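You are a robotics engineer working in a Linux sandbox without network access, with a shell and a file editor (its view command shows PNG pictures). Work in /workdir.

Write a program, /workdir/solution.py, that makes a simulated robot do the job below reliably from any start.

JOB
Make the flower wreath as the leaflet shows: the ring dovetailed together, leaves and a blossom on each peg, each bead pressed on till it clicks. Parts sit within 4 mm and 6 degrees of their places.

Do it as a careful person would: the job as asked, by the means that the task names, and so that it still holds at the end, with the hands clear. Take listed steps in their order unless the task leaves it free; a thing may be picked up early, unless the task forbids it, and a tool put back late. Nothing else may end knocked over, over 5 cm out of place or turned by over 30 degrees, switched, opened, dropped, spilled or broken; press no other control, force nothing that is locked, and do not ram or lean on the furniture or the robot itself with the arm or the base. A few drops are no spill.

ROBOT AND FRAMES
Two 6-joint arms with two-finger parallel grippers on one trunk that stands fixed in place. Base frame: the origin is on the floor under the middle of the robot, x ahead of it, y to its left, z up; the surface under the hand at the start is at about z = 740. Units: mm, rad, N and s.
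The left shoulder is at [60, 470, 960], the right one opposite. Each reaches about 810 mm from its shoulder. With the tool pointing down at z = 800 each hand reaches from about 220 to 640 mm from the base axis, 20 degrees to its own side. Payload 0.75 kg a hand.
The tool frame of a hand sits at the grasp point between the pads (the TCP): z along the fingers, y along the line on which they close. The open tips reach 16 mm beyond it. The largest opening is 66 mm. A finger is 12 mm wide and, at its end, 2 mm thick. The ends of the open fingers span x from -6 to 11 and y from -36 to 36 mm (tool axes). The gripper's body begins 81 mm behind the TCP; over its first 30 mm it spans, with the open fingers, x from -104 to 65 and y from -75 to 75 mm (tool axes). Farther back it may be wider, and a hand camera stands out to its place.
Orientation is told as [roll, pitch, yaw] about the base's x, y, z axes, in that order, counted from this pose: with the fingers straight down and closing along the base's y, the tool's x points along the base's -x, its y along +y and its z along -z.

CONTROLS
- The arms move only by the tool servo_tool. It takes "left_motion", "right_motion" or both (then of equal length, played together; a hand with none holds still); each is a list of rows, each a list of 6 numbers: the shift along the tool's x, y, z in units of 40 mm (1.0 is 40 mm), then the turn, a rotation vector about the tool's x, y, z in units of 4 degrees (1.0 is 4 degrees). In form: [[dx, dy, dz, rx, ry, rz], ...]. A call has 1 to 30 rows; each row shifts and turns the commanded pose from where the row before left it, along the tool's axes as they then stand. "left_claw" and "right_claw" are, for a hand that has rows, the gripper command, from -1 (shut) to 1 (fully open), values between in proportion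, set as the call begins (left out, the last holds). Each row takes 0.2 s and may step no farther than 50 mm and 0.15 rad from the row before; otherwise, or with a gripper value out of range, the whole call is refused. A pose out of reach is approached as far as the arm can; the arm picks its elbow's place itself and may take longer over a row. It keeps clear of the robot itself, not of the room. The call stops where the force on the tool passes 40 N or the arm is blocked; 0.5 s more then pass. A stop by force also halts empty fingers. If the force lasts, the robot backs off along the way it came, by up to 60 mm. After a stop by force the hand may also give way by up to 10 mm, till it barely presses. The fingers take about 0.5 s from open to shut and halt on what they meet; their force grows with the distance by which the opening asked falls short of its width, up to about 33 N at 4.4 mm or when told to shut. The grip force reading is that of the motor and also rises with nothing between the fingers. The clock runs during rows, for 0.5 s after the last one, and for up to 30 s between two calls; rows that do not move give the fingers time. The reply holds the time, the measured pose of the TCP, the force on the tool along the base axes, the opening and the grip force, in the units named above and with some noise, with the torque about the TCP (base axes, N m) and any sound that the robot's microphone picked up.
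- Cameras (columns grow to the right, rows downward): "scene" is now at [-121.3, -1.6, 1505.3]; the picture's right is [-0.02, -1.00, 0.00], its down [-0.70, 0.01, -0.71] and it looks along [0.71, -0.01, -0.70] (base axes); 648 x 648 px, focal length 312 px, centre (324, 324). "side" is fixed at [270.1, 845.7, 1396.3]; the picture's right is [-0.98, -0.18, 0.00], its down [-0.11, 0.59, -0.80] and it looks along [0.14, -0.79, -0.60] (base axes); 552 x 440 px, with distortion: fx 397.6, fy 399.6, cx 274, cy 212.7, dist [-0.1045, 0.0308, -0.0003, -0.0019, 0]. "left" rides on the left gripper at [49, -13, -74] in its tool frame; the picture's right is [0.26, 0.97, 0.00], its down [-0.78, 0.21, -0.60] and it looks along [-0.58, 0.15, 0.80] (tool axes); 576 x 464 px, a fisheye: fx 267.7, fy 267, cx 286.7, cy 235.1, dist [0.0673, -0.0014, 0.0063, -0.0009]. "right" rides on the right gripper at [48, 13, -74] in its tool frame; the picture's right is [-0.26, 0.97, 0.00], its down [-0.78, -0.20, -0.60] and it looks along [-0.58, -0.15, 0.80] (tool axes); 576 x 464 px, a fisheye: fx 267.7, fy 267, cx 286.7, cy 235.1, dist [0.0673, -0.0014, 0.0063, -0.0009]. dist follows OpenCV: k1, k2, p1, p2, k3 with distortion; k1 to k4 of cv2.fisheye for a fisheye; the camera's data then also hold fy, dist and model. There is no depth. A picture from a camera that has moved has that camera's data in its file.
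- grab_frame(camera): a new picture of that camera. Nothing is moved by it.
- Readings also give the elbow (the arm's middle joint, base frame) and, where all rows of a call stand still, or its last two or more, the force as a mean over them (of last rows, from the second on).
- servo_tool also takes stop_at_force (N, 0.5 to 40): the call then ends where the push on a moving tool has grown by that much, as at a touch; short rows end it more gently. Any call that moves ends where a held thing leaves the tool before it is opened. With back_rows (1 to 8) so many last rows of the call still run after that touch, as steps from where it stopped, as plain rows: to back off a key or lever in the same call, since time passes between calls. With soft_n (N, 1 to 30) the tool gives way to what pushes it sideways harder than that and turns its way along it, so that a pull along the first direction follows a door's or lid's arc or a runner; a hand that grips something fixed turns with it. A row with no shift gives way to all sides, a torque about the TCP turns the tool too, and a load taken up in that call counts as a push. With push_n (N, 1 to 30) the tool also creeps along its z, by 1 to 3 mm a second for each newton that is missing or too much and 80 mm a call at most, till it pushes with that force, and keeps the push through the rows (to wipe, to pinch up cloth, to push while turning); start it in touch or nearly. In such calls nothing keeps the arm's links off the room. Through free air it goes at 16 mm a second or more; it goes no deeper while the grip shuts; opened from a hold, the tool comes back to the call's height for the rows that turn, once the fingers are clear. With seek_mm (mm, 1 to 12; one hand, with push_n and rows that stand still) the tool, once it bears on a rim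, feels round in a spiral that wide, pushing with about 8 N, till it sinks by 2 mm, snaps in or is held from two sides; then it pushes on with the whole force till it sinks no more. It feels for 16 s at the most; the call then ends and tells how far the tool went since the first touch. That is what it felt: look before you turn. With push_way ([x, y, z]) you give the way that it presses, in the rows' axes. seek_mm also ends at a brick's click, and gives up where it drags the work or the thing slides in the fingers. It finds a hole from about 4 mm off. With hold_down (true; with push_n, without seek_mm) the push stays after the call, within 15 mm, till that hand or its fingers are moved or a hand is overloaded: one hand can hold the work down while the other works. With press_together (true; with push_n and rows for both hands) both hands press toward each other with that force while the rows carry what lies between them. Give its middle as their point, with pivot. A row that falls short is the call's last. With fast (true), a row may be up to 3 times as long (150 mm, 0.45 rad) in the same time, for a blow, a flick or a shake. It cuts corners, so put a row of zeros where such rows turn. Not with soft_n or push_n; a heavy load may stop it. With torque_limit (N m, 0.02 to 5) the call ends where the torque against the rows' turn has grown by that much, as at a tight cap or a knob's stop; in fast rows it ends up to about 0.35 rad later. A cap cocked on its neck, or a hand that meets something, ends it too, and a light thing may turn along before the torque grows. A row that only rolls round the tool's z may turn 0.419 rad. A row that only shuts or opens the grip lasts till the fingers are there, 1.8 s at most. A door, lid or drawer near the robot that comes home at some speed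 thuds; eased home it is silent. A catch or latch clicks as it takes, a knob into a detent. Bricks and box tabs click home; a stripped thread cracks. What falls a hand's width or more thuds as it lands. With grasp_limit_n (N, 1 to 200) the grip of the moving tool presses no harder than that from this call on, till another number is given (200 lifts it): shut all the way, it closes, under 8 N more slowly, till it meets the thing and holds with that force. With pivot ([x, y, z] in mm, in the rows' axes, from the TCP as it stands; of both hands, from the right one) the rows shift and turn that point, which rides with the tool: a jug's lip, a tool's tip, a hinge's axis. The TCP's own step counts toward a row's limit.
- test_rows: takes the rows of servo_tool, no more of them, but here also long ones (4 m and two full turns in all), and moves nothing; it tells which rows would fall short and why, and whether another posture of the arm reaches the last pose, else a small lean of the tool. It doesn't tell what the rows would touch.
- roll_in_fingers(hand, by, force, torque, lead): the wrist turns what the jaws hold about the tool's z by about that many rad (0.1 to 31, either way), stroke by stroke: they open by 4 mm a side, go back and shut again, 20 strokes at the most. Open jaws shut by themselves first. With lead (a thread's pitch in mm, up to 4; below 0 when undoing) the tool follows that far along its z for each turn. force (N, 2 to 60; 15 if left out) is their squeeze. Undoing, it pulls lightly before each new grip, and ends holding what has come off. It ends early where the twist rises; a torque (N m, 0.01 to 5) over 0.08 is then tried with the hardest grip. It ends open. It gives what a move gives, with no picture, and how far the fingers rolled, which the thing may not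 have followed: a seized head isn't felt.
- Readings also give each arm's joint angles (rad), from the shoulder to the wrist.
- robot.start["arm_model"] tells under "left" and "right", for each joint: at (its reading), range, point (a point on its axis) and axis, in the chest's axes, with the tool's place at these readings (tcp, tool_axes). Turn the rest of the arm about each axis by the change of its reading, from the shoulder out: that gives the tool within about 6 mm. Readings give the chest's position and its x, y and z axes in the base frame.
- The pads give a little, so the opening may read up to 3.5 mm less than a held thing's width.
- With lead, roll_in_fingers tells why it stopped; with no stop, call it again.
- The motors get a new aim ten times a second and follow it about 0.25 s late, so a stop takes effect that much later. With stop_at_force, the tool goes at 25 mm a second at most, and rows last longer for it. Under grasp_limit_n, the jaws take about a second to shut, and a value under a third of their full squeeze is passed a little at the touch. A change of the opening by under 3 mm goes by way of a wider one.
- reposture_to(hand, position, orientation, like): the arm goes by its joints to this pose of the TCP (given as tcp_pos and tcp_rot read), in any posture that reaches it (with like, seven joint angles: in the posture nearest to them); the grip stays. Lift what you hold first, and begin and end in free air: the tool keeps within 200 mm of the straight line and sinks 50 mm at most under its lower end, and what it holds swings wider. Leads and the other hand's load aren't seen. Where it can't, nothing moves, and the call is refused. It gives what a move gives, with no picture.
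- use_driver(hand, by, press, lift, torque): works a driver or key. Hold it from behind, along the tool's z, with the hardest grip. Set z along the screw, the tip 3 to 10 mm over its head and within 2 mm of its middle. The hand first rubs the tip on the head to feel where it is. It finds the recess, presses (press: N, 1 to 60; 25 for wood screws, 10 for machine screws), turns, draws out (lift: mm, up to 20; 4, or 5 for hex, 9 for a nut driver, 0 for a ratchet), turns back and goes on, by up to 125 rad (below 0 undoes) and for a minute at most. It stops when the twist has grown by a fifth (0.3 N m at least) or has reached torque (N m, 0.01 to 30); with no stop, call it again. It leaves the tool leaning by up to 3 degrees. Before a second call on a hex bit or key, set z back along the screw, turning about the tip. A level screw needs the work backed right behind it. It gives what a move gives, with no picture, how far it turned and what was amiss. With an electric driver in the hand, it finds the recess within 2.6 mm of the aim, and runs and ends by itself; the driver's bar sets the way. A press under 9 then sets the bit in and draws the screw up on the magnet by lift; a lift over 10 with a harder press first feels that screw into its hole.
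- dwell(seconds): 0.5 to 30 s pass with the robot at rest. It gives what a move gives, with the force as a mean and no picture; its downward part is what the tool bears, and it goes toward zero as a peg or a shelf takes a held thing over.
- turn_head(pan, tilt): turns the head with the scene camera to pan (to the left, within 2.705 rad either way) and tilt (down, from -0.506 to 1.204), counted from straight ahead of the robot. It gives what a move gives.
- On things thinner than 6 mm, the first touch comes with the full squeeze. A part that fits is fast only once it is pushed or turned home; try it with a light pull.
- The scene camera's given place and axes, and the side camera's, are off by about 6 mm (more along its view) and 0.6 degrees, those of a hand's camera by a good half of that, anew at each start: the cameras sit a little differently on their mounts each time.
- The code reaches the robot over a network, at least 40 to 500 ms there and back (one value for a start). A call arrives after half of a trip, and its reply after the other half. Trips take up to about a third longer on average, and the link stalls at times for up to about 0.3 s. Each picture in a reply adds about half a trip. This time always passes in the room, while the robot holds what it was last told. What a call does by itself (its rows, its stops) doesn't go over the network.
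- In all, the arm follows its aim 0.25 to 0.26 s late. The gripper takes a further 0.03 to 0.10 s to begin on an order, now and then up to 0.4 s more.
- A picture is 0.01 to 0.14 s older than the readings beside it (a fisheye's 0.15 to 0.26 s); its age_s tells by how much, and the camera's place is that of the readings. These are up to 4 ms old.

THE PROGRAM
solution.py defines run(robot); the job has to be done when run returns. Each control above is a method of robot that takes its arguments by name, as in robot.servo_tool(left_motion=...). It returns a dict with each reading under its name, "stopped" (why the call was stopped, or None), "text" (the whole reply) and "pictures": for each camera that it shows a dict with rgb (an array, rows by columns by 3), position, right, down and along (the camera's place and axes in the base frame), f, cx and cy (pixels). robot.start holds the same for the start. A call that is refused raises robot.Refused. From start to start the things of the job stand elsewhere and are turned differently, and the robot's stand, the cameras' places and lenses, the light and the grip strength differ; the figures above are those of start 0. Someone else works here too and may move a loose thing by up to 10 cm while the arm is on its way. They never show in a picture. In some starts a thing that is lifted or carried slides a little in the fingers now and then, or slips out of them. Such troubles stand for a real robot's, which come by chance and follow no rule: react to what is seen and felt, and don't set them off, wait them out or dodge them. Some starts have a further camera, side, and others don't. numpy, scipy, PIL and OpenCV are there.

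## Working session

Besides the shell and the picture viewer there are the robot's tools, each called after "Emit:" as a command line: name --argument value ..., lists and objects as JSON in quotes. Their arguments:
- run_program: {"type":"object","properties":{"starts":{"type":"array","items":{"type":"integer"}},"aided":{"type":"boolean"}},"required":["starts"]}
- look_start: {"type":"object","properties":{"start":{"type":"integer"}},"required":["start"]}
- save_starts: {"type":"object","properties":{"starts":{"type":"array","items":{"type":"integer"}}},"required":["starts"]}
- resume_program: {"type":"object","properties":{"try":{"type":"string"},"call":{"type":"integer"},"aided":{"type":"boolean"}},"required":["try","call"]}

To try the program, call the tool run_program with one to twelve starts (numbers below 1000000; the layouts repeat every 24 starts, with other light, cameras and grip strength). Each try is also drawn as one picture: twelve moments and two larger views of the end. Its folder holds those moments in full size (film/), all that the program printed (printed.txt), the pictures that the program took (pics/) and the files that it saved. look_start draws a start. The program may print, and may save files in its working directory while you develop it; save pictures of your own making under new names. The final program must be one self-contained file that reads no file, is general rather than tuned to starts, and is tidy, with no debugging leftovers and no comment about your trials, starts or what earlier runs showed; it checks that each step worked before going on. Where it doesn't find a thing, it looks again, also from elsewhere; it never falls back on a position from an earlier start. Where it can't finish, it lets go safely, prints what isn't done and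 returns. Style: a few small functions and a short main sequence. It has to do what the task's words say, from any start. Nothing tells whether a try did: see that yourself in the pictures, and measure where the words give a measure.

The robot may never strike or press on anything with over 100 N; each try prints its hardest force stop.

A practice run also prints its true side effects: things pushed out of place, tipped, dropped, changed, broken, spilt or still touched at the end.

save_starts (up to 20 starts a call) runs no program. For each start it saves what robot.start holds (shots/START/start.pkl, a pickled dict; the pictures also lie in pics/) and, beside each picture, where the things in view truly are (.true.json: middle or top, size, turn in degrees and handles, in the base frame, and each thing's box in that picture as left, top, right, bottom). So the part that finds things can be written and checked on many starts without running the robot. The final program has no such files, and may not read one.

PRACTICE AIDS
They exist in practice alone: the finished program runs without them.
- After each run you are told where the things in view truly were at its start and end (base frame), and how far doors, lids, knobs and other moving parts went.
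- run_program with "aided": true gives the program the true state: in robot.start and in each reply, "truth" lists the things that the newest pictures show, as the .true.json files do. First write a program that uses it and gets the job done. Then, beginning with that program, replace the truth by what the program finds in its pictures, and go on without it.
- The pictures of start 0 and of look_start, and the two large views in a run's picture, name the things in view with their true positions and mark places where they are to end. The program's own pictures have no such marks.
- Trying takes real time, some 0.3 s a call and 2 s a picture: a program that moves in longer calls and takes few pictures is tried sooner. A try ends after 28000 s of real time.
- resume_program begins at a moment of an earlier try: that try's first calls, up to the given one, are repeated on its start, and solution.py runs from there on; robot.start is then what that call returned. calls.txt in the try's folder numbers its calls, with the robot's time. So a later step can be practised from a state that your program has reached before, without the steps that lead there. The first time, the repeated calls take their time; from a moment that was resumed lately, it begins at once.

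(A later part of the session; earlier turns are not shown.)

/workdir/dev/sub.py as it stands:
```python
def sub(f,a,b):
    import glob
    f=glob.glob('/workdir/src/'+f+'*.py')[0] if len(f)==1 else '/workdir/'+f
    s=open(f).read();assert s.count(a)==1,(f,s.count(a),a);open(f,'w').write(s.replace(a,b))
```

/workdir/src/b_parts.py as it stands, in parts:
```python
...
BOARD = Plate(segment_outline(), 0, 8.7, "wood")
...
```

```bash
cd /workdir && cat src/e_* src/f_*
```

```text
# --------------------------------------------------------------------- where things are

class Belief:
    """One Kalman filter over the small errors of all that is estimated."""

    def __init__(self):
        self.P, self.nodes = np.zeros((0, 0)), []

    def add(self, node, covariance):
        node.span = np.arange(len(covariance)) + len(self.P)
        self.P = np.pad(self.P, (0, len(covariance)))
        self.nodes.append(node)
        self.loosen(node.span, covariance)

    def loosen(self, span, covariance):
        self.P[np.ix_(span, span)] += covariance

    def fade(self, span, kept, covariance):
        """Keeps a share of these errors and draws the remainder anew."""
        self.P[span] *= kept
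        self.P[:, span] *= kept
        self.loosen(span, (1 - kept ** 2) * covariance)

    def rows(self, *terms):
        """The matrix that sums up (node, slopes) terms."""
        H = np.zeros((6, len(self.P)))
        for node, slopes in terms:
            H[:, node.span] += slopes
        return H

    def replace(self, span, H):
        """From now on these errors stand for H times the errors."""
        self.P[span] = H @ self.P
        self.P[:, span] = self.P @ H.T

    def learn(self, H, weight, pull, noise=0):
        """Takes in a measurement of H times the errors, given in information form."""
        gain = self.P @ H.T @ inv(np.eye(6) + weight @ (H @ self.P @ H.T + noise))
        self.P -= gain @ weight @ (H @ self.P)
        self.P = (self.P + self.P.T) / 2
        for node in self.nodes:
            node.correct(gain[node.span] @ pull)


class Thing:
    """Something on the table. While an arm holds it, T counts from that arm's hand."""

    def __init__(self, kind, T):
        self.kind, self.T, self.solids, self.holder = kind, T, SHAPES[kind], None
        self.size = norm(self.solids[0].outline, axis=1).max()

    def correct(self, change):
        self.T = stepped(self.T, change)

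    @property
    def pose(self):
        return self.holder.hand() @ self.T if self.holder else self.T

    @property
    def at(self):
        return self.pose[:3, 3]


UNKNOWN = spread(60, 4, 6, 30)
NUDGE = spread(1.5, 0.7, 1, 1.5)


class World:
    """The things on the table, and the cameras that keep track of them."""

    def __init__(self, robot):
        self.robot, self.belief = robot, Belief()
        self.head = Head(robot, self.belief)
        self.arms = [Arm(robot, self.belief, side) for side in ("left", "right")]
        self.boards, self.parts, self.fixtures = [], [], []

    def of_kind(self, kind):
        return [thing for thing in self.boards + self.parts + self.fixtures if thing.kind == kind]

    def ground(self, points):
        """The height of table, mat or tray under these points."""
        heights = [(board.solids[0].beside(apply(inv(board.T), points)) < 2) * board.solids[0].high
                   for board in self.boards]
        return TABLE + np.max(heights, axis=0)

    def seen_from(self, camera, thing):
        """How the errors shift the thing against the camera."""
        terms = [] if thing.holder else [(camera, -adjoint(inv(thing.T) @ camera.eye()) @ camera.slopes())]
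        return self.belief.rows((thing, np.eye(6)), *terms)

    def spot(self, thing, T, camera):
        """Forgets where the thing was: the camera shows it about at T."""
        thing.T = T
        self.belief.fade(thing.span, 0, UNKNOWN)
        sight = unit(apply(inv(T), camera.eye()[:3, 3]))
        blur = spread(2.5, 2.5, 90, 6)
        blur[:3, :3] += np.outer(sight, sight) * 1e4
        self.belief.learn(self.seen_from(camera, thing), inv(blur), np.zeros(6))

    def level(self, thing, z, doubt=0.3):
        """The thing is known to lie flat at this height."""
        weight = inv(spread(1e4, doubt, doubt / 2, 1e4))
        self.belief.learn(self.belief.rows((thing, np.eye(6))), weight, weight @ step_to(thing.T, flat(thing.T, z)))

    def shake(self, things, covariance):
        """The things may have moved as one body, about the first of them."""
        slopes = np.vstack([adjoint(inv(thing.T) @ things[0].T) for thing in things])
        self.belief.loosen(np.concatenate([thing.span for thing in things]), slopes @ covariance @ slopes.T)

    def attach(self, thing, arm):
        self.belief.replace(thing.span, self.seen_from(arm, thing))
        thing.T, thing.holder, arm.held = inv(arm.hand()) @ thing.T, arm, thing
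        self.shake([thing], spread(1.5, 1, 3, 3))

    def detach(self, arm):
        thing = arm.held
        thing.T, thing.holder, arm.held = thing.pose, None, None
        slopes = adjoint(inv(thing.T) @ arm.eye()) @ arm.slopes()
        self.belief.replace(thing.span, self.belief.rows((thing, np.eye(6)), (arm, slopes)))

    def look(self, arm, *wanted):
        """Takes a picture with the hand and measures all that shows. Tells whether the wanted things did."""
        view = arm.view()
        arm.hide_hand(view)
        return set(wanted) <= self.study(arm, view, wanted)

    def study(self, camera, view, wanted=()):
        """Measures the things in a picture, the nearest first. Gives those that it found."""
        self.hide_leaflet(view)
        eye, seen = view.T[:3, 3], set()
        things = sorted(self.parts + self.boards, key=lambda thing: (thing in self.boards, norm(thing.at - eye)))
        things = [thing for thing in things if thing in wanted or unit(eye - thing.at)[2] > 0.4]
        for thing in things + things:
            if thing not in seen and self.measure(thing, camera, view):
                seen.add(thing)
        return seen | {thing for thing in set(wanted) - seen if self.measure(thing, camera, view, spread(10, 4, 7, 20))}

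    def hide_leaflet(self, view):
        for leaflet in self.of_kind("leaflet"):
            cv2.fillPoly(view.blind, [np.int32(view.pixels(at_height(leaflet.solids[0].rim * 0.86, 0), leaflet.T))], 1)

    def covers(self, thing):
        """The solids that may hide the thing, with their poses."""
        at = thing.at
        return [(solid, other.pose) for other in self.parts
                if other is not thing and norm(other.at - at) < thing.size + other.size + (90 if other.holder else 30)
                for solid in other.solids]

    def measure(self, thing, camera, view, slack=0):
        """Fits the thing to the picture and learns from that. slack is how far it may have moved."""
        view.T, T = camera.eye(), thing.pose
        shown = view.shows(view.pixels(at_height(thing.solids[0].rim, 0), T)).mean()
        if shown < 0.15:
            return False
        H = self.seen_from(camera, thing)
        doubt = H @ self.belief.P @ H.T + slack
        reach, guesses = 2.5 * np.sqrt(doubt[0, 0] + doubt[1, 1]), [None]
        if reach > 7:
            twins = [other.at for other in self.of_kind(thing.kind) if other is not thing]
            if shown < 0.55 or not np.any(slack) and any(norm(at - T[:3, 3]) < 1.3 * reach for at in twins):
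                return False
            guesses += [guess for score, guess in search(view, thing.kind, T[:2, 3] - reach, T[:2, 3] + reach, T[2, 3], 2)
                        if score > 0.2 and all(norm(at - guess[:3, 3]) > 12 for at in twins)]
        fit = max((Fit(view, thing.solids, T, doubt + NUDGE, self.covers(thing), guess) for guess in guesses),
                  key=lambda fit: fit.hits * fit.share)
        if fit.share < 0.6 or fit.hits < 18:
            return False
        noise = spread(0.15, 0.25, 0.4, 0.15)
        surprise = fit.step @ fit.weight @ solve(np.eye(6) + (doubt + noise) @ fit.weight, fit.step)
        self.belief.loosen(thing.span, slack + NUDGE * (surprise > 30))
        self.belief.learn(H, fit.weight, fit.pull, noise)
        return True

    def survey(self):
        """Finds the mat, the trays, the leaflet and the parts with the head camera."""
        view = self.head.view()
        table = view.pixels(at_height(grid((300, -700), (680, 700), 8), TABLE))
        view.cast = self.head.cast = np.median(chroma(sample(view.rgb, table[:, np.r_[:12, -12:0]])), (0, 1)) - HUES["table"]
        self.enter(view, "mat", 1, self.boards)
        self.enter(view, "tray", 2, self.boards)
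        view.cast = self.head.cast = self.felt_colour(view)
        back = self.boards[0].at[:2] + (240, 0)
        foot = search(view, "foot", back - (40, 150), back + (60, 150), TABLE, 1)[0][1]
        self.fixtures.append(Thing("leaflet", foot @ pose((-20, 0, 0), (0, -pi / 3, 0)) @ pose((150, 0, 0))))
        self.hide_leaflet(view)
        for kind in SETS:
            self.enter(view, kind, SETS[kind], self.parts)
        for thing in self.boards:
            self.level(thing, TABLE)
        for thing in self.parts:
            if thing.kind in SYMMETRY:
                self.level(thing, RESTING[thing.kind])
        tray = max(self.of_kind("tray"), key=lambda tray: tray.at[1])
        tray.solids = tray.solids + [Plate(disc(7, (x, 130)), 10, 24) for x in range(-120, 121, 60)]

    def enter(self, view, kind, count, group):
        for score, T in search(view, kind, *AREA[kind in ("mat", "tray")], RESTING[kind], count):
            thing = Thing(kind, T)
            thing.score = score
            self.belief.add(thing, UNKNOWN)
            self.spot(thing, T, self.head)
            group.append(thing)

    def felt_colour(self, view):
        points = at_height(grid((-100, -90), (100, 90), 6), 10).reshape(-1, 3)
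        pixels = np.vstack([view.pixels(points, tray.T) for tray in self.of_kind("tray")])
        colours = chroma(sample(view.rgb, pixels[view.shows(pixels)]))
        return np.median(colours[norm(colours - np.median(colours, 0), axis=1) < 0.12], 0)
# ----------------------------------------------------------------------------- planning

def round_ring(angle):
    """From a segment's frame to the frame that much farther round the ring."""
    return pose((-RING, 0, 0), angle * UP) @ pose((RING, 0, 0))


def spins(kind):
    """The turns about its axis that leave a part as it was."""
    count = 12 if kind == "bead" else SYMMETRY.get(kind, 1)
    return np.array([about("z", 2 * pi * k / count) for k in range(count)])


# Where a part can be held: a frame whose x runs from finger to finger, the width there, and a penalty.
HOLDS = {
    "bow": [(raised(round_ring(radians(angle)), 3), 42, 0) for angle in (-24, 24)],
    "segment": [(raised(round_ring(radians(angle)), 3), 42, abs(angle) / 30) for angle in (0, -11, 11, -22, 22)]
               + [(pose((0, 0, 16), k * pi / 4 * UP), 6, 8) for k in range(4)],
    "leaf": [(pose((0, 0, 0.5), pi / 2 * UP), 20.4, 0)]
            + [(pose((x, 0, 0.5), pi / 2 * UP), 44.5, 0.7) for x in (-27, 27)]
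            + [(pose((30.9 * x, 8.4 * y, 0.5), -0.48 * x * y * UP), 36.3, 2) for x in (-1, 1) for y in (-1, 1)],
    "bead": [(pose((0, 0, -1.5), k * pi / 9 * UP), 16, 0) for k in range(9)],
    **{hue: [(spin @ pose((2.5, 0, -0.3)), 50, 0) for spin in spins(hue)] for hue in BLOSSOM_ORDER},
}
LEANS = radians([-42, -32, -22, -11, 0, 11, 21, 30, 37])
FINGER_GAP = 4.5
DETOUR = 9
Move = collections.namedtuple("Move", "cost arm thing grasp width goal")


def grasps(thing, T, ground):
    """All grasps of a thing that lies at T: the hand's poses in its frame, the widths and the penalties."""
    frame = inv(T) @ pose(T[:3, 3]) if thing.kind == "bead" else np.eye(4)
    found = []
    for (hold, width, penalty), side, lean in itertools.product(HOLDS[thing.kind], (-1, 1), LEANS):
        slant = np.sin(lean)
        lift = max(2.5 * abs(slant), min(0, ground - T[2, 3]) + 1 + 5 * abs(slant) - hold[2, 3])
        tips = pose((-4 * slant * (thing.kind in SYMMETRY), 0, lift), (0, lean, 0))
        found.append((frame @ hold @ about("z", side * pi / 2) @ tips @ DOWN, width, penalty + 4 * (lean - 0.15) ** 2))
    return [np.array(column) for column in zip(*found)]


def hand_points(width):
    """Points on all that the fingers sweep as they shut on this width, and round the gripper's body."""
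    finger = np.array([(x, y, -back) for back in (0, 4, 9, 15, 22, 30, 40, 55, 70)
                       for x in np.linspace(-5 - back / 3, 5 + back / 4, 4)
                       for y in (back / 10, FINGER_GAP + 1.7 + 0.45 * back)])
    body = [(x, y, z) for x, z, half in ((-112, -112, 30), (-90, -114, 30), (-35, -90, 80), (25, -90, 80),
                                         (60, -72, 30), (75, -86, 30)) for y in np.arange(-half, half + 1, 10)]
    return np.vstack(both_fingers(finger, width) + [body])


def clearance(world, points, things):
    """For each row of points, how near it comes to the table or one of the things. Height counts more."""
    room = 3 * (points[..., 2] - TABLE).min(1)
    low, high = points.min(1), points.max(1)
    for thing in things:
        near = norm(np.clip(thing.at, low, high) - thing.at, axis=1) < thing.size + 15
        if near.any():
            local = apply(inv(thing.T), points[near])
            for solid in thing.solids:
                distance = np.maximum(solid.beside(local), 3 * (local[..., 2] - solid.high))
                room[near] = np.minimum(room[near], distance.min(1))
    return room


def effort(world, arm, thing, hands, widths, among=True):
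    """What it costs to hold the thing with each of these hand poses; infinite where that cannot be done."""
    shape, hands = hands.shape[:-2], hands.reshape(-1, 4, 4)
    cost, widths = arm.strain(hands), np.broadcast_to(widths, shape).ravel()
    others = [other for other in world.boards + world.fixtures + world.parts if other is not thing]
    for width in set(widths[np.isfinite(cost)]) if among else ():
        some = np.isfinite(cost) & (widths == width)
        room = clearance(world, apply(hands[some], hand_points(width)), others)
        cost[some] += np.where(room > -1, 4 * np.exp(-room.clip(-1) / 1.2), np.inf)
    return cost.reshape(shape)


def direct_moves(world, thing, goals, among=True):
    """For each goal the cheapest way to carry the thing there in one grasp.

    With among the hand keeps clear of what lies about the goals now.
    """
    hands, widths, penalties = grasps(thing, thing.T, world.ground(thing.at[None])[0])
    turned = np.array(goals)[:, None] @ spins(thing.kind)
    costs = np.full((len(goals), 2, turned.shape[1], len(hands)), np.inf)
    for side, arm in enumerate(world.arms):
        pick = penalties + effort(world, arm, thing, thing.T @ hands, widths)
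        good = np.isfinite(pick)
        if good.any():
            put = effort(world, arm, thing, raised(turned, 2)[:, :, None] @ hands[good], widths[good], among)
            costs[:, side][..., good] = pick[good] + 1.5 * put
    best = [np.unravel_index(cost.argmin(), cost.shape) for cost in costs]
    return [Move(cost.min(), world.arms[side], thing, hands[k], widths[k], goal[spin])
            for cost, goal, (side, spin, k) in zip(costs, turned, best)]


def free_spots(world, thing):
    """Level poses on the mat or a tray where the thing is in nobody's way."""
    places = at_height(grid((320, -300), (660, 600), 24).reshape(-1, 2), TABLE)
    places[:, 2] = world.ground(places) - thing.solids[0].low
    yaws = np.arange(0, 2 * pi / len(spins(thing.kind)) - 0.01, pi / 6)
    spots = np.array([pose(at, yaw * UP) for at in places for yaw in yaws])
    rim = thing.solids[0].rim[::5]
    points = apply(spots, at_height(np.vstack([rim + 12 * unit(rim), rim / 2]), thing.solids[0].low))
    ground = world.ground(points)
    others = [other for other in world.boards + world.fixtures + world.parts if other is not thing]
    return spots[(np.ptp(ground, axis=1) < 1) & (ground[:, 0] > TABLE) & (clearance(world, points + 5 * UP, others) > 10)
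                 & (abs(norm(points[..., :2] - world.middle, axis=-1) - RING).min(1) > 38)]


def move_aside(world, thing, goals):
    """The cheapest move to a free spot from which the thing can go on to one of the goals."""
    spots = free_spots(world, thing)
    hands, widths, penalties = grasps(thing, np.eye(4), thing.solids[0].low)
    ends = raised(np.array(goals), 2)[:, None, None] @ spins(thing.kind)[:, None] @ hands
    onward = [(penalties + effort(world, arm, thing, spots[:, None] @ hands, widths, False)
               + 1.5 * effort(world, arm, thing, ends, widths, False).min((0, 1))).min(1) for arm in world.arms]
    onward = np.min(onward, axis=0).clip(0, 3 * DETOUR)
    some = np.argsort(onward + [move.cost for move in direct_moves(world, thing, spots, False)])[:25]
    moves = direct_moves(world, thing, spots[some])
    return moves[np.argmin(onward[some] + [move.cost for move in moves])]


def cheapest_pairing(costs):
    """For each column of a square table the row that it gets, so that the sum is least."""
    columns = range(len(costs))
    return min(itertools.permutations(columns), key=lambda rows: costs[rows, columns].sum())


def plan_ring(world):
    """The bow's pose that leaves the least awkward work, and the number of the place to fill last."""
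    mat = world.of_kind("mat")[0]
    world.middle = apply(mat.T, (-40, np.clip(-mat.at[1], -8, 8), 0))[:2]
    places = [pose((*world.middle, TABLE + 3), radians(10 * k) * UP) @ pose((RING, 0, 0)) for k in range(36)]
    total = np.zeros(36)
    for kind in SETS:
        goals = [place @ SEATS[kind] for place in places]
        costs = np.array([[min(move.cost, DETOUR) for move in direct_moves(world, thing, goals, False)]
                          for thing in world.of_kind(kind)])
        for turn in range(36):
            table = costs[:, (turn + 6 * np.array(PLACES[kind])) % 36]
            total[turn] += table[cheapest_pairing(table), range(len(table))].sum()
    bow = places[total.argmin()]
    hands, _, penalties = grasps(world.of_kind("segment")[0], np.eye(4), 0)
    return bow, min(PLACES["segment"], key=lambda k: (
        penalties + world.arms[0].strain(bow @ round_ring(k * pi / 3) @ hands)).min())
```

```bash
cd /workdir && cat src/g_* src/h_* dev/debug.py dev/build.py dev/sub.py
```

```text
# ----------------------------------------------------------------------------- handling

CARRY_HEIGHT = TABLE + 62


def headroom(world, arm, hand):
    """How far hand and load are above the height at which they pass over everything."""
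    points = hand_points(60)
    if arm.held:
        points = np.vstack([points, apply(arm.held.T, at_height(arm.held.solids[0].rim, 0))])
    points = apply(hand, points)
    room = (points[:, 2] - CARRY_HEIGHT).min()
    for leaflet in world.of_kind("leaflet"):
        local = apply(inv(leaflet.T), points)
        room = min(room, (2 * local[:, 2] - 30 + 4 * np.maximum(0, abs(local[:, 1]) - 235)).min())
    return room


def travel(world, arm, hand, opening=None):
    """Goes up, over everything, and down to this pose or as near over it as is safe."""
    lack = -headroom(world, arm, arm.hand())
    start = arm.joints_for(raised(arm.hand(), max(0, lack)))
    end = np.clip(arm.joints_for(raised(hand, max(0, -headroom(world, arm, hand)))), LOWEST - 0.05, HIGHEST + 0.05)
    path = list(np.linspace(arm.q, start, 2 + int(lack / 20))[1:]) if lack > 5 else []
    for q in np.linspace(start, end, 2 + int(norm((end - start) * (14, 12, 10, 6, 8, 8))))[1:]:
        for _ in range(2):
            q[1] += min(0, headroom(world, arm, arm.hand(q))) / norm(chain(q)[:2, 3])
        path.append(q)
    arm.follow(path, opening, rest=3)


def park(world, arm):
    """Takes the arm out to its own side, clear of the other arm and of the head's view."""
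    if not arm.parked:
        hand = pose((330, 620 * arm.sign, 990)) @ DOWN
        if arm.hand()[2, 3] < 950:
            travel(world, arm, hand, 66)
        arm.reposture(arm.joints_for(hand))
        arm.parked = True


def make_way(world, arm):
    for other in world.arms:
        if other is not arm:
            park(world, other)


def viewpoint(arm, at, distance, heading):
    """A hand pose that shows the point well, turned as near to the heading as the arm allows; or None."""
    turns = list(itertools.product(np.arange(-pi, pi, pi / 12), (-0.3, 0, 0.3, 0.6, 0.9)))
    hands = np.array([pose(at, (heading + yaw) * UP) @ about("y", lean) @ DOWN @ pose((0.25 * distance - 20, 0, -distance))
                      for yaw, lean in turns])
    costs = arm.strain(hands) + [abs(yaw) + abs(lean - 0.1) for yaw, lean in turns]
    return hands[costs.argmin()] if np.isfinite(costs.min()) else None


def get_bearings(world, arm):
    """Looks over the arm's side of the table, which also shows the errors of its readings."""
    make_way(world, arm)
    mat = world.of_kind("mat")[0]
    tray = max(world.of_kind("tray"), key=lambda tray: arm.sign * tray.at[1])
    landmark = world.of_kind("pink")[0] if arm.sign < 0 else max(world.of_kind("leaf"), key=lambda leaf: leaf.at[1])
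    for heading in (0, 0.6, -0.6):
        travel(world, arm, viewpoint(arm, landmark.at, 170, heading), 66)
        view = arm.view()
        if arm.find_fingers(view):
            view.T = arm.eye()
            arm.hide_hand(view)
            view.cast = arm.cast = world.felt_colour(view)
            if landmark in world.study(arm, view, [landmark]):
                break
    else:
        raise Trouble(f"the {arm.side} camera shows nothing known")
    world.belief.loosen(arm.span, 0.01 * arm.DOUBT)
    for board, at, heading in ((tray, (-60, 100), 1.5), (tray, (100, 90), 0.3), (tray, (90, -90), -1.5),
                               (mat, (70, 50), -0.7), (mat, (-70, 30), -2)):
        hand = viewpoint(arm, apply(board.T, (at[0], at[1] * arm.sign, 10)), 110, heading * arm.sign)
        if hand is not None:
            travel(world, arm, hand)
            world.look(arm)


def offset(arm, hand, points=((0, 0, 0),)):
    """How far these points of the hand lie beside and above their places in the pose given."""
    off = apply(arm.hand(), points) - apply(hand, points)
    return norm(off[:, :2], axis=1).max(), off[:, 2].mean()


def line_up(arm, hand, tolerance, points=((0, 0, 0),), tries=9):
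    """Comes down to the pose in shrinking steps, until the points are within the tolerance sideways."""
    for _ in range(tries):
        beside, above = offset(arm, hand, points)
        if beside < tolerance and above < 1.2:
            return True
        arm.glide(raised(hand, 0.45 * above - 0.6 if above > -0.8 else 4), pace=6, rest=0)
    return offset(arm, hand, points)[0] < 2 * tolerance


def sink(arm, hand, slack=0.6, tries=3):
    """Lowers the hand to the pose, leaning only lightly on what stops it. Gives the height left."""
    for _ in range(tries):
        before = offset(arm, hand)[1]
        if before > slack:
            arm.glide(hand, pace=4, rest=1)
        if before - offset(arm, hand)[1] < 0.2 * before:
            break
    return offset(arm, hand)[1]


def pick(world, move):
    """Grasps the thing and lifts it."""
    _, arm, thing, grasp, width, _ = move
    make_way(world, arm)
    planned = thing.T @ grasp
    travel(world, arm, planned, 66)
    if not world.look(arm, thing):
        raise Lost(thing)
    if norm(step_to(planned, thing.T @ grasp) * (1, 1, 1, 60, 60, 60)) > 6:
        raise Trouble(f"the {thing.kind} lies otherwise than planned")
    arm.glide(raised(thing.T @ grasp, 20), opening=max(width + 2 * FINGER_GAP, 40))
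    if not world.look(arm, thing):
        raise Lost(thing)
    arm.glide(raised(thing.T @ grasp, 12), opening=width + 2 * FINGER_GAP, rest=0)
    line_up(arm, raised(thing.T @ grasp, 6), 1.5)
    if sink(arm, thing.T @ grasp) > 2.5:
        raise Trouble(f"the fingers do not get round the {thing.kind}")
    arm.grip(0)
    world.attach(thing, arm)
    if not width - 6 < arm.opening < width + 4:
        raise Trouble(f"the grasp of the {thing.kind} failed")
    arm.glide(raised(arm.hand(), 25), pace=8, rest=0)


def let_go(world, arm):
    """Opens the fingers a little and draws the hand up."""
    thing = arm.held
    world.detach(arm)
    world.shake([thing], spread(1.5, 2, 3, 3))
    arm.grip(arm.opening + 2 * FINGER_GAP + 2)
    arm.glide(raised(arm.hand(), 30), pace=10, rest=0)
    arm.glide(raised(arm.hand(), 25), opening=66)
    if not world.look(arm, thing):
        raise Lost(thing)


def hover(world, arm, goal, height, *supports):
    """Carries the held thing to this height over its goal, measuring both on the way."""
    thing = arm.held
    travel(world, arm, raised(goal(), height) @ inv(thing.T))
    for _ in range(2):
        if not world.look(arm, thing, *supports):
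            raise Trouble(f"the {thing.kind} or its place does not show")
        if offset(arm, raised(goal(), height) @ inv(thing.T))[1] > 6:
            arm.glide(raised(goal(), height) @ inv(thing.T))


def lay_down(world, move):
    """Carries the thing to a free spot."""
    arm, thing = move.arm, move.thing
    pick(world, move)
    hover(world, arm, lambda: move.goal, 14)
    line_up(arm, raised(move.goal, 3) @ inv(thing.T), 2.5)
    sink(arm, move.goal @ inv(thing.T))
    let_go(world, arm)
    if thing.kind != "bead":
        world.level(thing, move.goal[2, 3])


JOINTS = {1: apply(round_ring(pi / 6), [(-10, -12, 0), (10, -12, 0), (-21, 0, 0), (21, 0, 0)]),
          -1: apply(round_ring(-pi / 6), [(-10, -12, 0), (10, -12, 0), (-21, 0, 0), (21, 0, 0)])}


def gap_in(ring, k):
    """The pose that the neighbours ask of segment number k."""
    poses = [ring[(k + way) % 6].T @ round_ring(-way * pi / 3) for way in (-1, 1) if (k + way) % 6 in ring]
    return stepped(poses[0], step_to(poses[0], poses[-1]) / 2)


def dovetail(world, move, ring, k):
    """Drops a segment into the joints of its neighbours."""
    arm, thing = move.arm, move.thing
    ways = [way for way in (-1, 1) if (k + way) % 6 in ring]
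    neighbours = [ring[(k + way) % 6] for way in ways]
    pick(world, move)
    hover(world, arm, lambda: gap_in(ring, k), 18, *neighbours)
    for _ in range(8):
        joints = apply(thing.T, np.vstack([JOINTS[way] for way in ways]))
        hand = gap_in(ring, k) @ inv(thing.T)
        line_up(arm, raised(hand, 11), 0.6, joints)
        sink(arm, raised(hand, 6), tries=1)
        arm.send([arm.command])
        world.shake(list(ring.values()), spread(0.5, 0, 0, 0.3))
        world.shake([thing], spread(0.2, 0.3, 1, 0.3))
        world.look(arm, thing, *neighbours)
        print("      peck", (step_to(gap_in(ring, k), thing.pose) * (1, 1, 1, 57, 57, 57)).round(2), [(apply(inv(gap_in(ring, k)) @ thing.pose, JOINTS[w]) - JOINTS[w]).mean(0) for w in ways])
        if offset(arm, gap_in(ring, k) @ inv(thing.T), joints)[1] < 7.7:
            break
        arm.glide(raised(arm.hand(), 8))
        world.look(arm, thing, *neighbours)
    sink(arm, raised(gap_in(ring, k), 0.5) @ inv(thing.T))
    world.shake(list(ring.values()), spread(1, 0, 0, 0.7))
    let_go(world, arm)
def run(robot):
    world = World(robot)
    for arm in world.arms:
        park(world, arm)
    robot.turn_head(pan=0.1, tilt=0.5)
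    world.survey()
    for arm in world.arms[::-1]:
        get_bearings(world, arm)
    place, last = plan_ring(world)
    bow = world.of_kind("bow")[0]
    ring = {}
    for k in [0, *range(1, last), *range(5, last - 1, -1)]:
        goal = gap_in(ring, k) if k else place
        loose = [t for t in world.parts if t not in ring.values()]
        rim = BOARD.rim + 14 * BOARD.ways[:, [1, 0]] * (1, -1)
        points = apply(goal, at_height(np.vstack([rim, BOARD.rim / 2]), 0))[None]
        blockers = [t for t in loose if clearance(world, points + 2 * UP, [t])[0] < 9]
        options = [t for t in loose if t.kind == ("segment" if k else "bow")]
        thing = min(options, key=lambda t: min(DETOUR, direct_moves(world, t, [goal], False)[0].cost) - 6 * (t in blockers) + norm(t.at[:2] - world.middle) / 200)
        for other in blockers:
            if other is not thing:
                lay_down(world, move_aside(world, other, [place @ round_ring(j * pi / 3) @ SEATS[other.kind] for j in range(6) if j not in ring]))
        move = direct_moves(world, thing, [goal])[0]
        if move.cost > DETOUR:
            lay_down(world, move_aside(world, thing, [goal]))
            move = direct_moves(world, thing, [goal])[0]
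        if k:
            dovetail(world, move, ring, k)
        else:
            lay_down(world, move)
        ring[k] = thing
        if abs(thing.at[2] - TABLE - 3) < 2:
            world.level(thing, TABLE + 3)
import pickle as _pk, time as _time, traceback as _tb, zlib as _zl
np.set_printoptions(precision=1,suppress=True,linewidth=200)
_G=dict(clock=0,pic=0,calls=0,truth=None,snaps=[],moves=[],fits=[],world=None)
def _say(*a): print('%4.0f'%_G['clock'],*a)
def _f(T): return '(%.1f %.1f %.1f y%.1f t%.1f)'%(*T[:3,3],np.degrees(yaw_of(T)),np.degrees(tilt_of(T)))
def _s(s): return '[%.1f %.1f %.1f|%.1f %.1f %.1f]'%(*s[:3],*np.degrees(s[3:]))
def _name(t):
    w=_G['world'];return t.kind[:2]+str(w.of_kind(t.kind).index(t))
class _Robot:
    def __init__(s,r): s.r=r;s.start=r.start;s.Refused=r.Refused
    def __getattr__(s,n):
        def call(**k):
            o=getattr(s.r,n)(**k);_G['calls']+=1;_G['clock']=o.get('clock',_G['clock']);_G['truth']=o.get('truth');_G['reply']=o
            if n=='grab_frame': _G['pic']+=1;_G['meta']={a:b for a,b in o['pictures'][k['camera']].items() if a!='rgb'}
            if o.get('stopped'): _say('STOPPED',o['stopped'])
            for l in o['text'].split('\n'):
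                if n!='grab_frame' and not l.startswith(('left_','right_','clock','chest','head pan')): _say('TEXT',l[:150])
            return o
        return call
def _state(w,P=True):
    return dict(P=_zl.compress(np.triu(w.belief.P).tobytes(),1) if P else None,n=len(w.belief.P),things=[(t.kind,t.T.copy(),t.holder.side if t.holder else None,getattr(t,'span',None),g) for g in('boards','parts','fixtures') for t in getattr(w,g)],
        cams=[{k:(v.copy() if hasattr(v,'copy') else v) for k,v in vars(a).items() if k not in('robot','belief','held')} for a in [w.head]+w.arms],middle=getattr(w,'middle',None))
def _wrap(owner,name,after=None,before=None):
    g=globals()
    if not owner and name not in g: return
    f=getattr(owner,name) if owner else g[name]
    def h(*a,**k):
        if before: before(*a,**k)
        r=f(*a,**k)
        if after: after(r,*a,**k)
        return r
    if owner: setattr(owner,name,h)
    else: g[name]=h
def _pre_study(w,cam,view,wanted=()): _G['pre']=_state(w);_G['t']=_time.process_time()
def _post_study(seen,w,cam,view,wanted=()):
    _G['snaps'].append(dict(pic=_G['pic'],meta=_G['meta'],cam=getattr(cam,'side','head'),pre=_G['pre'],post=_state(w,False),wanted=[_name(t) for t in wanted],seen=[_name(t) for t in seen],truth=_G['truth'],call=_G['calls']))
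    _say(' look#%d'%_G['pic'],getattr(cam,'side','head')[0],' '.join(sorted(_name(t) for t in seen)),*['MISS '+_name(t) for t in wanted if t not in seen],'%.1fs'%(_time.process_time()-_G['t']))
_wrap(World,'study',_post_study,_pre_study)
_wrap(World,'__init__',lambda r,w,*a:_G.update(world=w))
_wrap(World,'survey',lambda r,w,*a:_say('survey',' '.join('%s%.2f'%(_name(t),getattr(t,'score',9)) for t in w.parts if getattr(t,'score',9)<.55),'mat',_f(w.boards[0].T)))
_wrap(Arm,'find_fingers',lambda r,a,v:_say('fingers',r,_s(step_to(inv(TIPS)@a.given_mount,a.mount))))
def _pre_follow(a,path,*x,**k): _G['mv']=dict(side=a.side,q0=a.q.copy(),c0=a.command.copy(),lead0=a.lead.copy(),goal=path[-1].copy(),n=len(path),t=_G['clock'])
def _post_follow(r,a,*x,**k): _G['moves'].append(dict(_G['mv'],q=a.q.copy(),c=a.command.copy(),force=_G['reply'].get(a.side+'_ft_force')))
_wrap(Arm,'follow',_post_follow,_pre_follow)
_wrap(Arm,'grip',lambda r,a,o:_say(' grip %.1f -> %.1f'%(o,a.opening)))
_wrap(None,'plan_ring',lambda r,w:_say('ring',_f(r[0]),r[1],'errors',[np.degrees(a.errors[:6]) for a in w.arms]))
_wrap(None,'pick',None,lambda w,m:_say('PICK call',_G['calls'],_name(m.thing),m.arm.side,'cost %.1f w%.0f'%(m.cost,m.width),_f(m.thing.T),'lean %.0f'%np.degrees(np.arcsin((m.thing.T@m.grasp)[2,0])),'at',m.grasp[:3,3],'to',_f(m.goal)))
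def _pre_line(*a,**k): _G['c']=_G['calls']
_wrap(None,'line_up',lambda r,a,h,t,p=((0,0,0),),**k:_say(' line_up',r,'n',_G['calls']-_G['c'],'off %.2f %.1f'%offset(a,h,p)),_pre_line)
_wrap(None,'sink',lambda r,a,h,*x,**k:_say(' sink n',_G['calls']-_G['c'],'off %.2f %.1f'%offset(a,h)),_pre_line)
_run=run
def run(robot):
    try: _run(_Robot(robot))
    except Exception: print(_tb.format_exc()[-1500:])
    _say('END calls',_G['calls'],'pics',_G['pic'],'cpu %.0f'%_time.process_time())
    _pk.dump(dict(snaps=_G['snaps'],moves=_G['moves']),open('log.pkl','wb'))
import glob,sys
s='\n\n'.join(open(f).read() for f in sorted(glob.glob('/workdir/src/*.py')))
open('/workdir/dev/sol.py','w').write(s)
if len(sys.argv)>1:
    for f in sys.argv[1:]:
        if f!='final': s+='\n\n'+open('/workdir/dev/'+f).read()
    open('/workdir/solution.py','w').write(s)
def sub(f,a,b):
    import glob
    f=glob.glob('/workdir/src/'+f+'*.py')[0] if len(f)==1 else '/workdir/'+f
    s=open(f).read();assert s.count(a)==1,(f,s.count(a),a);open(f,'w').write(s.replace(a,b))
```

```bash
cd /workdir && cat > dev/e1.py <<'E'
from sub import sub
sub('c','''    best *= (cv2.GaussianBlur(ribbon, (0, 0), 15 / cell)[half:-half, half:-half] > 0.08) == (kind == "bow")
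''','''    if solid is BOARD:
        best *= (cv2.GaussianBlur(ribbon, (0, 0), 15 / cell)[half:-half, half:-half] > 0.08) == (kind == "bow")
''')
E
python3 dev/e1.py && python3 dev/build.py debug.py && cat dev/t_survey.py dev/mont.py && python3 dev/t_survey.py 2>&1 | tail -40
```

```text
from sol import *
import pickle,time,sys
np.set_printoptions(precision=2,suppress=True,linewidth=200)
NAME={'bow':'bow segment','segment':'ring segment','leaf':'leaf spray'}
class R: pass
for s in (0,1,2,3,5,6):
  o=pickle.load(open(f'/workdir/runs/008_start{s}/log.pkl','rb'))
  for k in (7,8):
    r=R();r.start=o[0];r.grab_frame=lambda camera:o[k]
    w=World(r);t=time.time();w.survey();tr=o[k]['truth'];tr=tr['things'] if isinstance(tr,dict) else tr
    txt=''
    for p in w.boards+w.parts:
        txt+=' %s%.2f'%(p.kind[:2],p.score)
        if p in w.parts and p.kind!='bead':
            c=apply(p.T,(-5,-2,0) if p.kind in('bow','segment') else (0,0,0))
            m=min([x for x in tr if x['name']==NAME.get(p.kind,'felt blossom')],key=lambda x:norm(c[:2]-x['centre'][:2]))
            d=norm(c[:2]-m['centre'][:2]);n=360/SYMMETRY.get(p.kind,1);a=(np.degrees(yaw_of(p.T))-m['yaw']-90*(n==360)+n/2)%n-n/2
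            if d>25 or abs(a)>10: txt+='(%.0f %.0f)'%(d,a)
    print(s,k,'%.1fs'%(time.time()-t),w.head.cast,(w.fixtures[0].at-w.boards[0].at).round(),txt)
import sys,cv2,numpy as np
def mont(ims,cols,out,sc=1):
    ims=[cv2.resize(i,None,fx=sc,fy=sc,interpolation=cv2.INTER_CUBIC if sc>1 else cv2.INTER_AREA) if sc!=1 else i for i in ims]
    h=max(i.shape[0] for i in ims);w=max(i.shape[1] for i in ims)
    rows=(len(ims)+cols-1)//cols
    M=np.zeros((rows*h,cols*w,3),np.uint8)
    for k,i in enumerate(ims): M[k//cols*h:k//cols*h+i.shape[0],k%cols*w:k%cols*w+i.shape[1]]=i
    cv2.imwrite(out,M)
if __name__=='__main__':
    cols=int(sys.argv[1]);sc=float(sys.argv[2]);ims=[]
    for f in sys.argv[3:]:
        i=cv2.imread(f); cv2.putText(i,f.split('/')[-1][:-4],(5,20),0,.6,(0,255,255),2); ims.append(i)
    mont(ims,cols,'/workdir/tmp/m.png',sc)
0 7 1.1s [ 0.01 -0.03] [307. -39. 130.]  ma0.68 tr0.50 tr0.43 bo0.42 se0.76 se0.74 se0.72 se0.70 se0.64 le0.63 le0.63 le0.60 le0.59 le0.57 bl0.62(8 20) bl0.60(5 18) pu0.72(8 13) pu0.69(5 17) pi0.71(5 16) be0.85 be0.69 be0.69 be0.68 be0.53
0 8 1.1s [ 0.01 -0.03] [307. -39. 130.]  ma0.72 tr0.54 tr0.49 bo0.45 se0.78 se0.78 se0.77 se0.72 se0.66 le0.68 le0.67 le0.66 le0.62 le0.59 bl0.66(10 20) bl0.62(9 18) pu0.73(9 13) pu0.70(10 17) pi0.70(8 16) be0.84 be0.82 be0.75 be0.74 be0.73
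1 7 1.0s [ 0.07 -0.01] [307. -20. 130.]  ma0.48 tr0.42 tr0.35 bo0.34 se0.66 se0.59 se0.56 se0.55 se0.55 le0.58 le0.57 le0.57 le0.55 le0.54 bl0.60(10 14) bl0.56(13 20) pu0.68(11 15) pu0.64(13 19) pi0.65(13 18) be0.71 be0.68 be0.65 be0.65 be0.47
1 8 1.1s [ 0.07 -0.01] [307. -16. 130.]  ma0.58 tr0.43 tr0.39 bo0.35 se0.68 se0.62 se0.58 se0.58 se0.58 le0.64 le0.61 le0.61 le0.59 le0.57 bl0.64(10 14) bl0.59(13 12) pu0.70(10 15) pu0.67(14 19) pi0.68(11 18) be0.79 be0.79 be0.72 be0.71 be0.67
2 7 1.0s [ 0.   -0.05] [315. -13. 130.]  ma0.53 tr0.47 tr0.44 bo0.18(18 -180) se0.71 se0.71 se0.64 se0.63 se0.58 le0.60 le0.60 le0.57 le0.56 le0.56 bl0.60(7 22) bl0.57(6 20) pu0.69(7 15) pu0.65(8 19) pi0.67(6 18) be0.76 be0.76 be0.75 be0.73 be0.68
2 8 1.0s [ 0.   -0.05] [319. -29. 130.]  ma0.54 tr0.51 tr0.49 bo0.20(11 -180) se0.74 se0.72 se0.71 se0.65 se0.62 le0.65 le0.64 le0.63 le0.60 le0.58 bl0.64(7 22) bl0.59(6 12) pu0.71(7 15) pu0.68(6 19) pi0.69(6 18) be0.77 be0.75 be0.74 be0.72 be0.70
3 7 1.0s [ 0.   -0.03] [311. -39. 130.]  ma0.64 tr0.46 tr0.45 bo0.20 se0.72 se0.71 se0.70 se0.69 se0.63 le0.64 le0.63 le0.61 le0.60 le0.59 bl0.59(6 18) bl0.59(6 20) pu0.68(5 17) pu0.67(5 20) pi0.71(5 16) be0.78 be0.75 be0.75 be0.75 be0.72
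3 8 1.0s [ 0.   -0.03] [311. -52. 130.]  ma0.64 tr0.52 tr0.49 bo0.25 se0.75 se0.74 se0.74 se0.69 se0.64 le0.68 le0.67 le0.66 le0.64 le0.62 bl0.62(8 20) bl0.60(6 18) pu0.70(6 17) pu0.69(8 20) pi0.72(7 16) be0.76 be0.75 be0.74 be0.70 be0.70
5 7 1.0s [ 0.07 -0.01] [299.  22. 130.]  ma0.62 tr0.46 tr0.35 bo0.17(26 4) se0.67 se0.67 se0.63 se0.60 se0.60(25 -0) le0.60 le0.60 le0.59 le0.59 le0.59 bl0.63(17 16) bl0.59(15 21) pu0.68(14 16) pu0.66(15 20) pi0.65(14 24) be0.76 be0.74 be0.74 be0.73 be0.71
5 8 1.0s [ 0.07 -0.01] [303.  16. 130.]  ma0.71 tr0.52 tr0.44 bo0.19(26 4) se0.71 se0.66 se0.66 se0.63 se0.60 le0.65 le0.65 le0.63 le0.61 le0.59 bl0.67(19 16) bl0.62(18 14) pu0.71(17 16) pu0.67(18 13) pi0.69(17 17) be0.77 be0.77 be0.76 be0.75 be0.73
6 7 1.0s [ 0.01 -0.03] [307. -36. 130.]  ma0.57 tr0.54 tr0.35 bo0.21(24 -179) se0.75 se0.71(29 -3) se0.69 se0.69 se0.64 le0.59 le0.58 le0.57 le0.55 le0.55 bl0.62(13 20) bl0.56(12 18) pu0.71(15 13) pu0.67(12 17) pi0.68(13 16) be0.76 be0.53 be0.51 be0.41 be0.23
6 8 1.0s [ 0.01 -0.03] [311. -27. 130.]  ma0.64 tr0.59 tr0.39 bo0.29(27 1) se0.77 se0.74 se0.73(34 -3) se0.71 se0.66 le0.66 le0.64 le0.62 le0.60 le0.58 bl0.66(19 20) bl0.61(20 18) pu0.74(20 13) pu0.70(21 17) pi0.70(20 16) be0.78 be0.75 be0.68 be0.68 be0.64
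```

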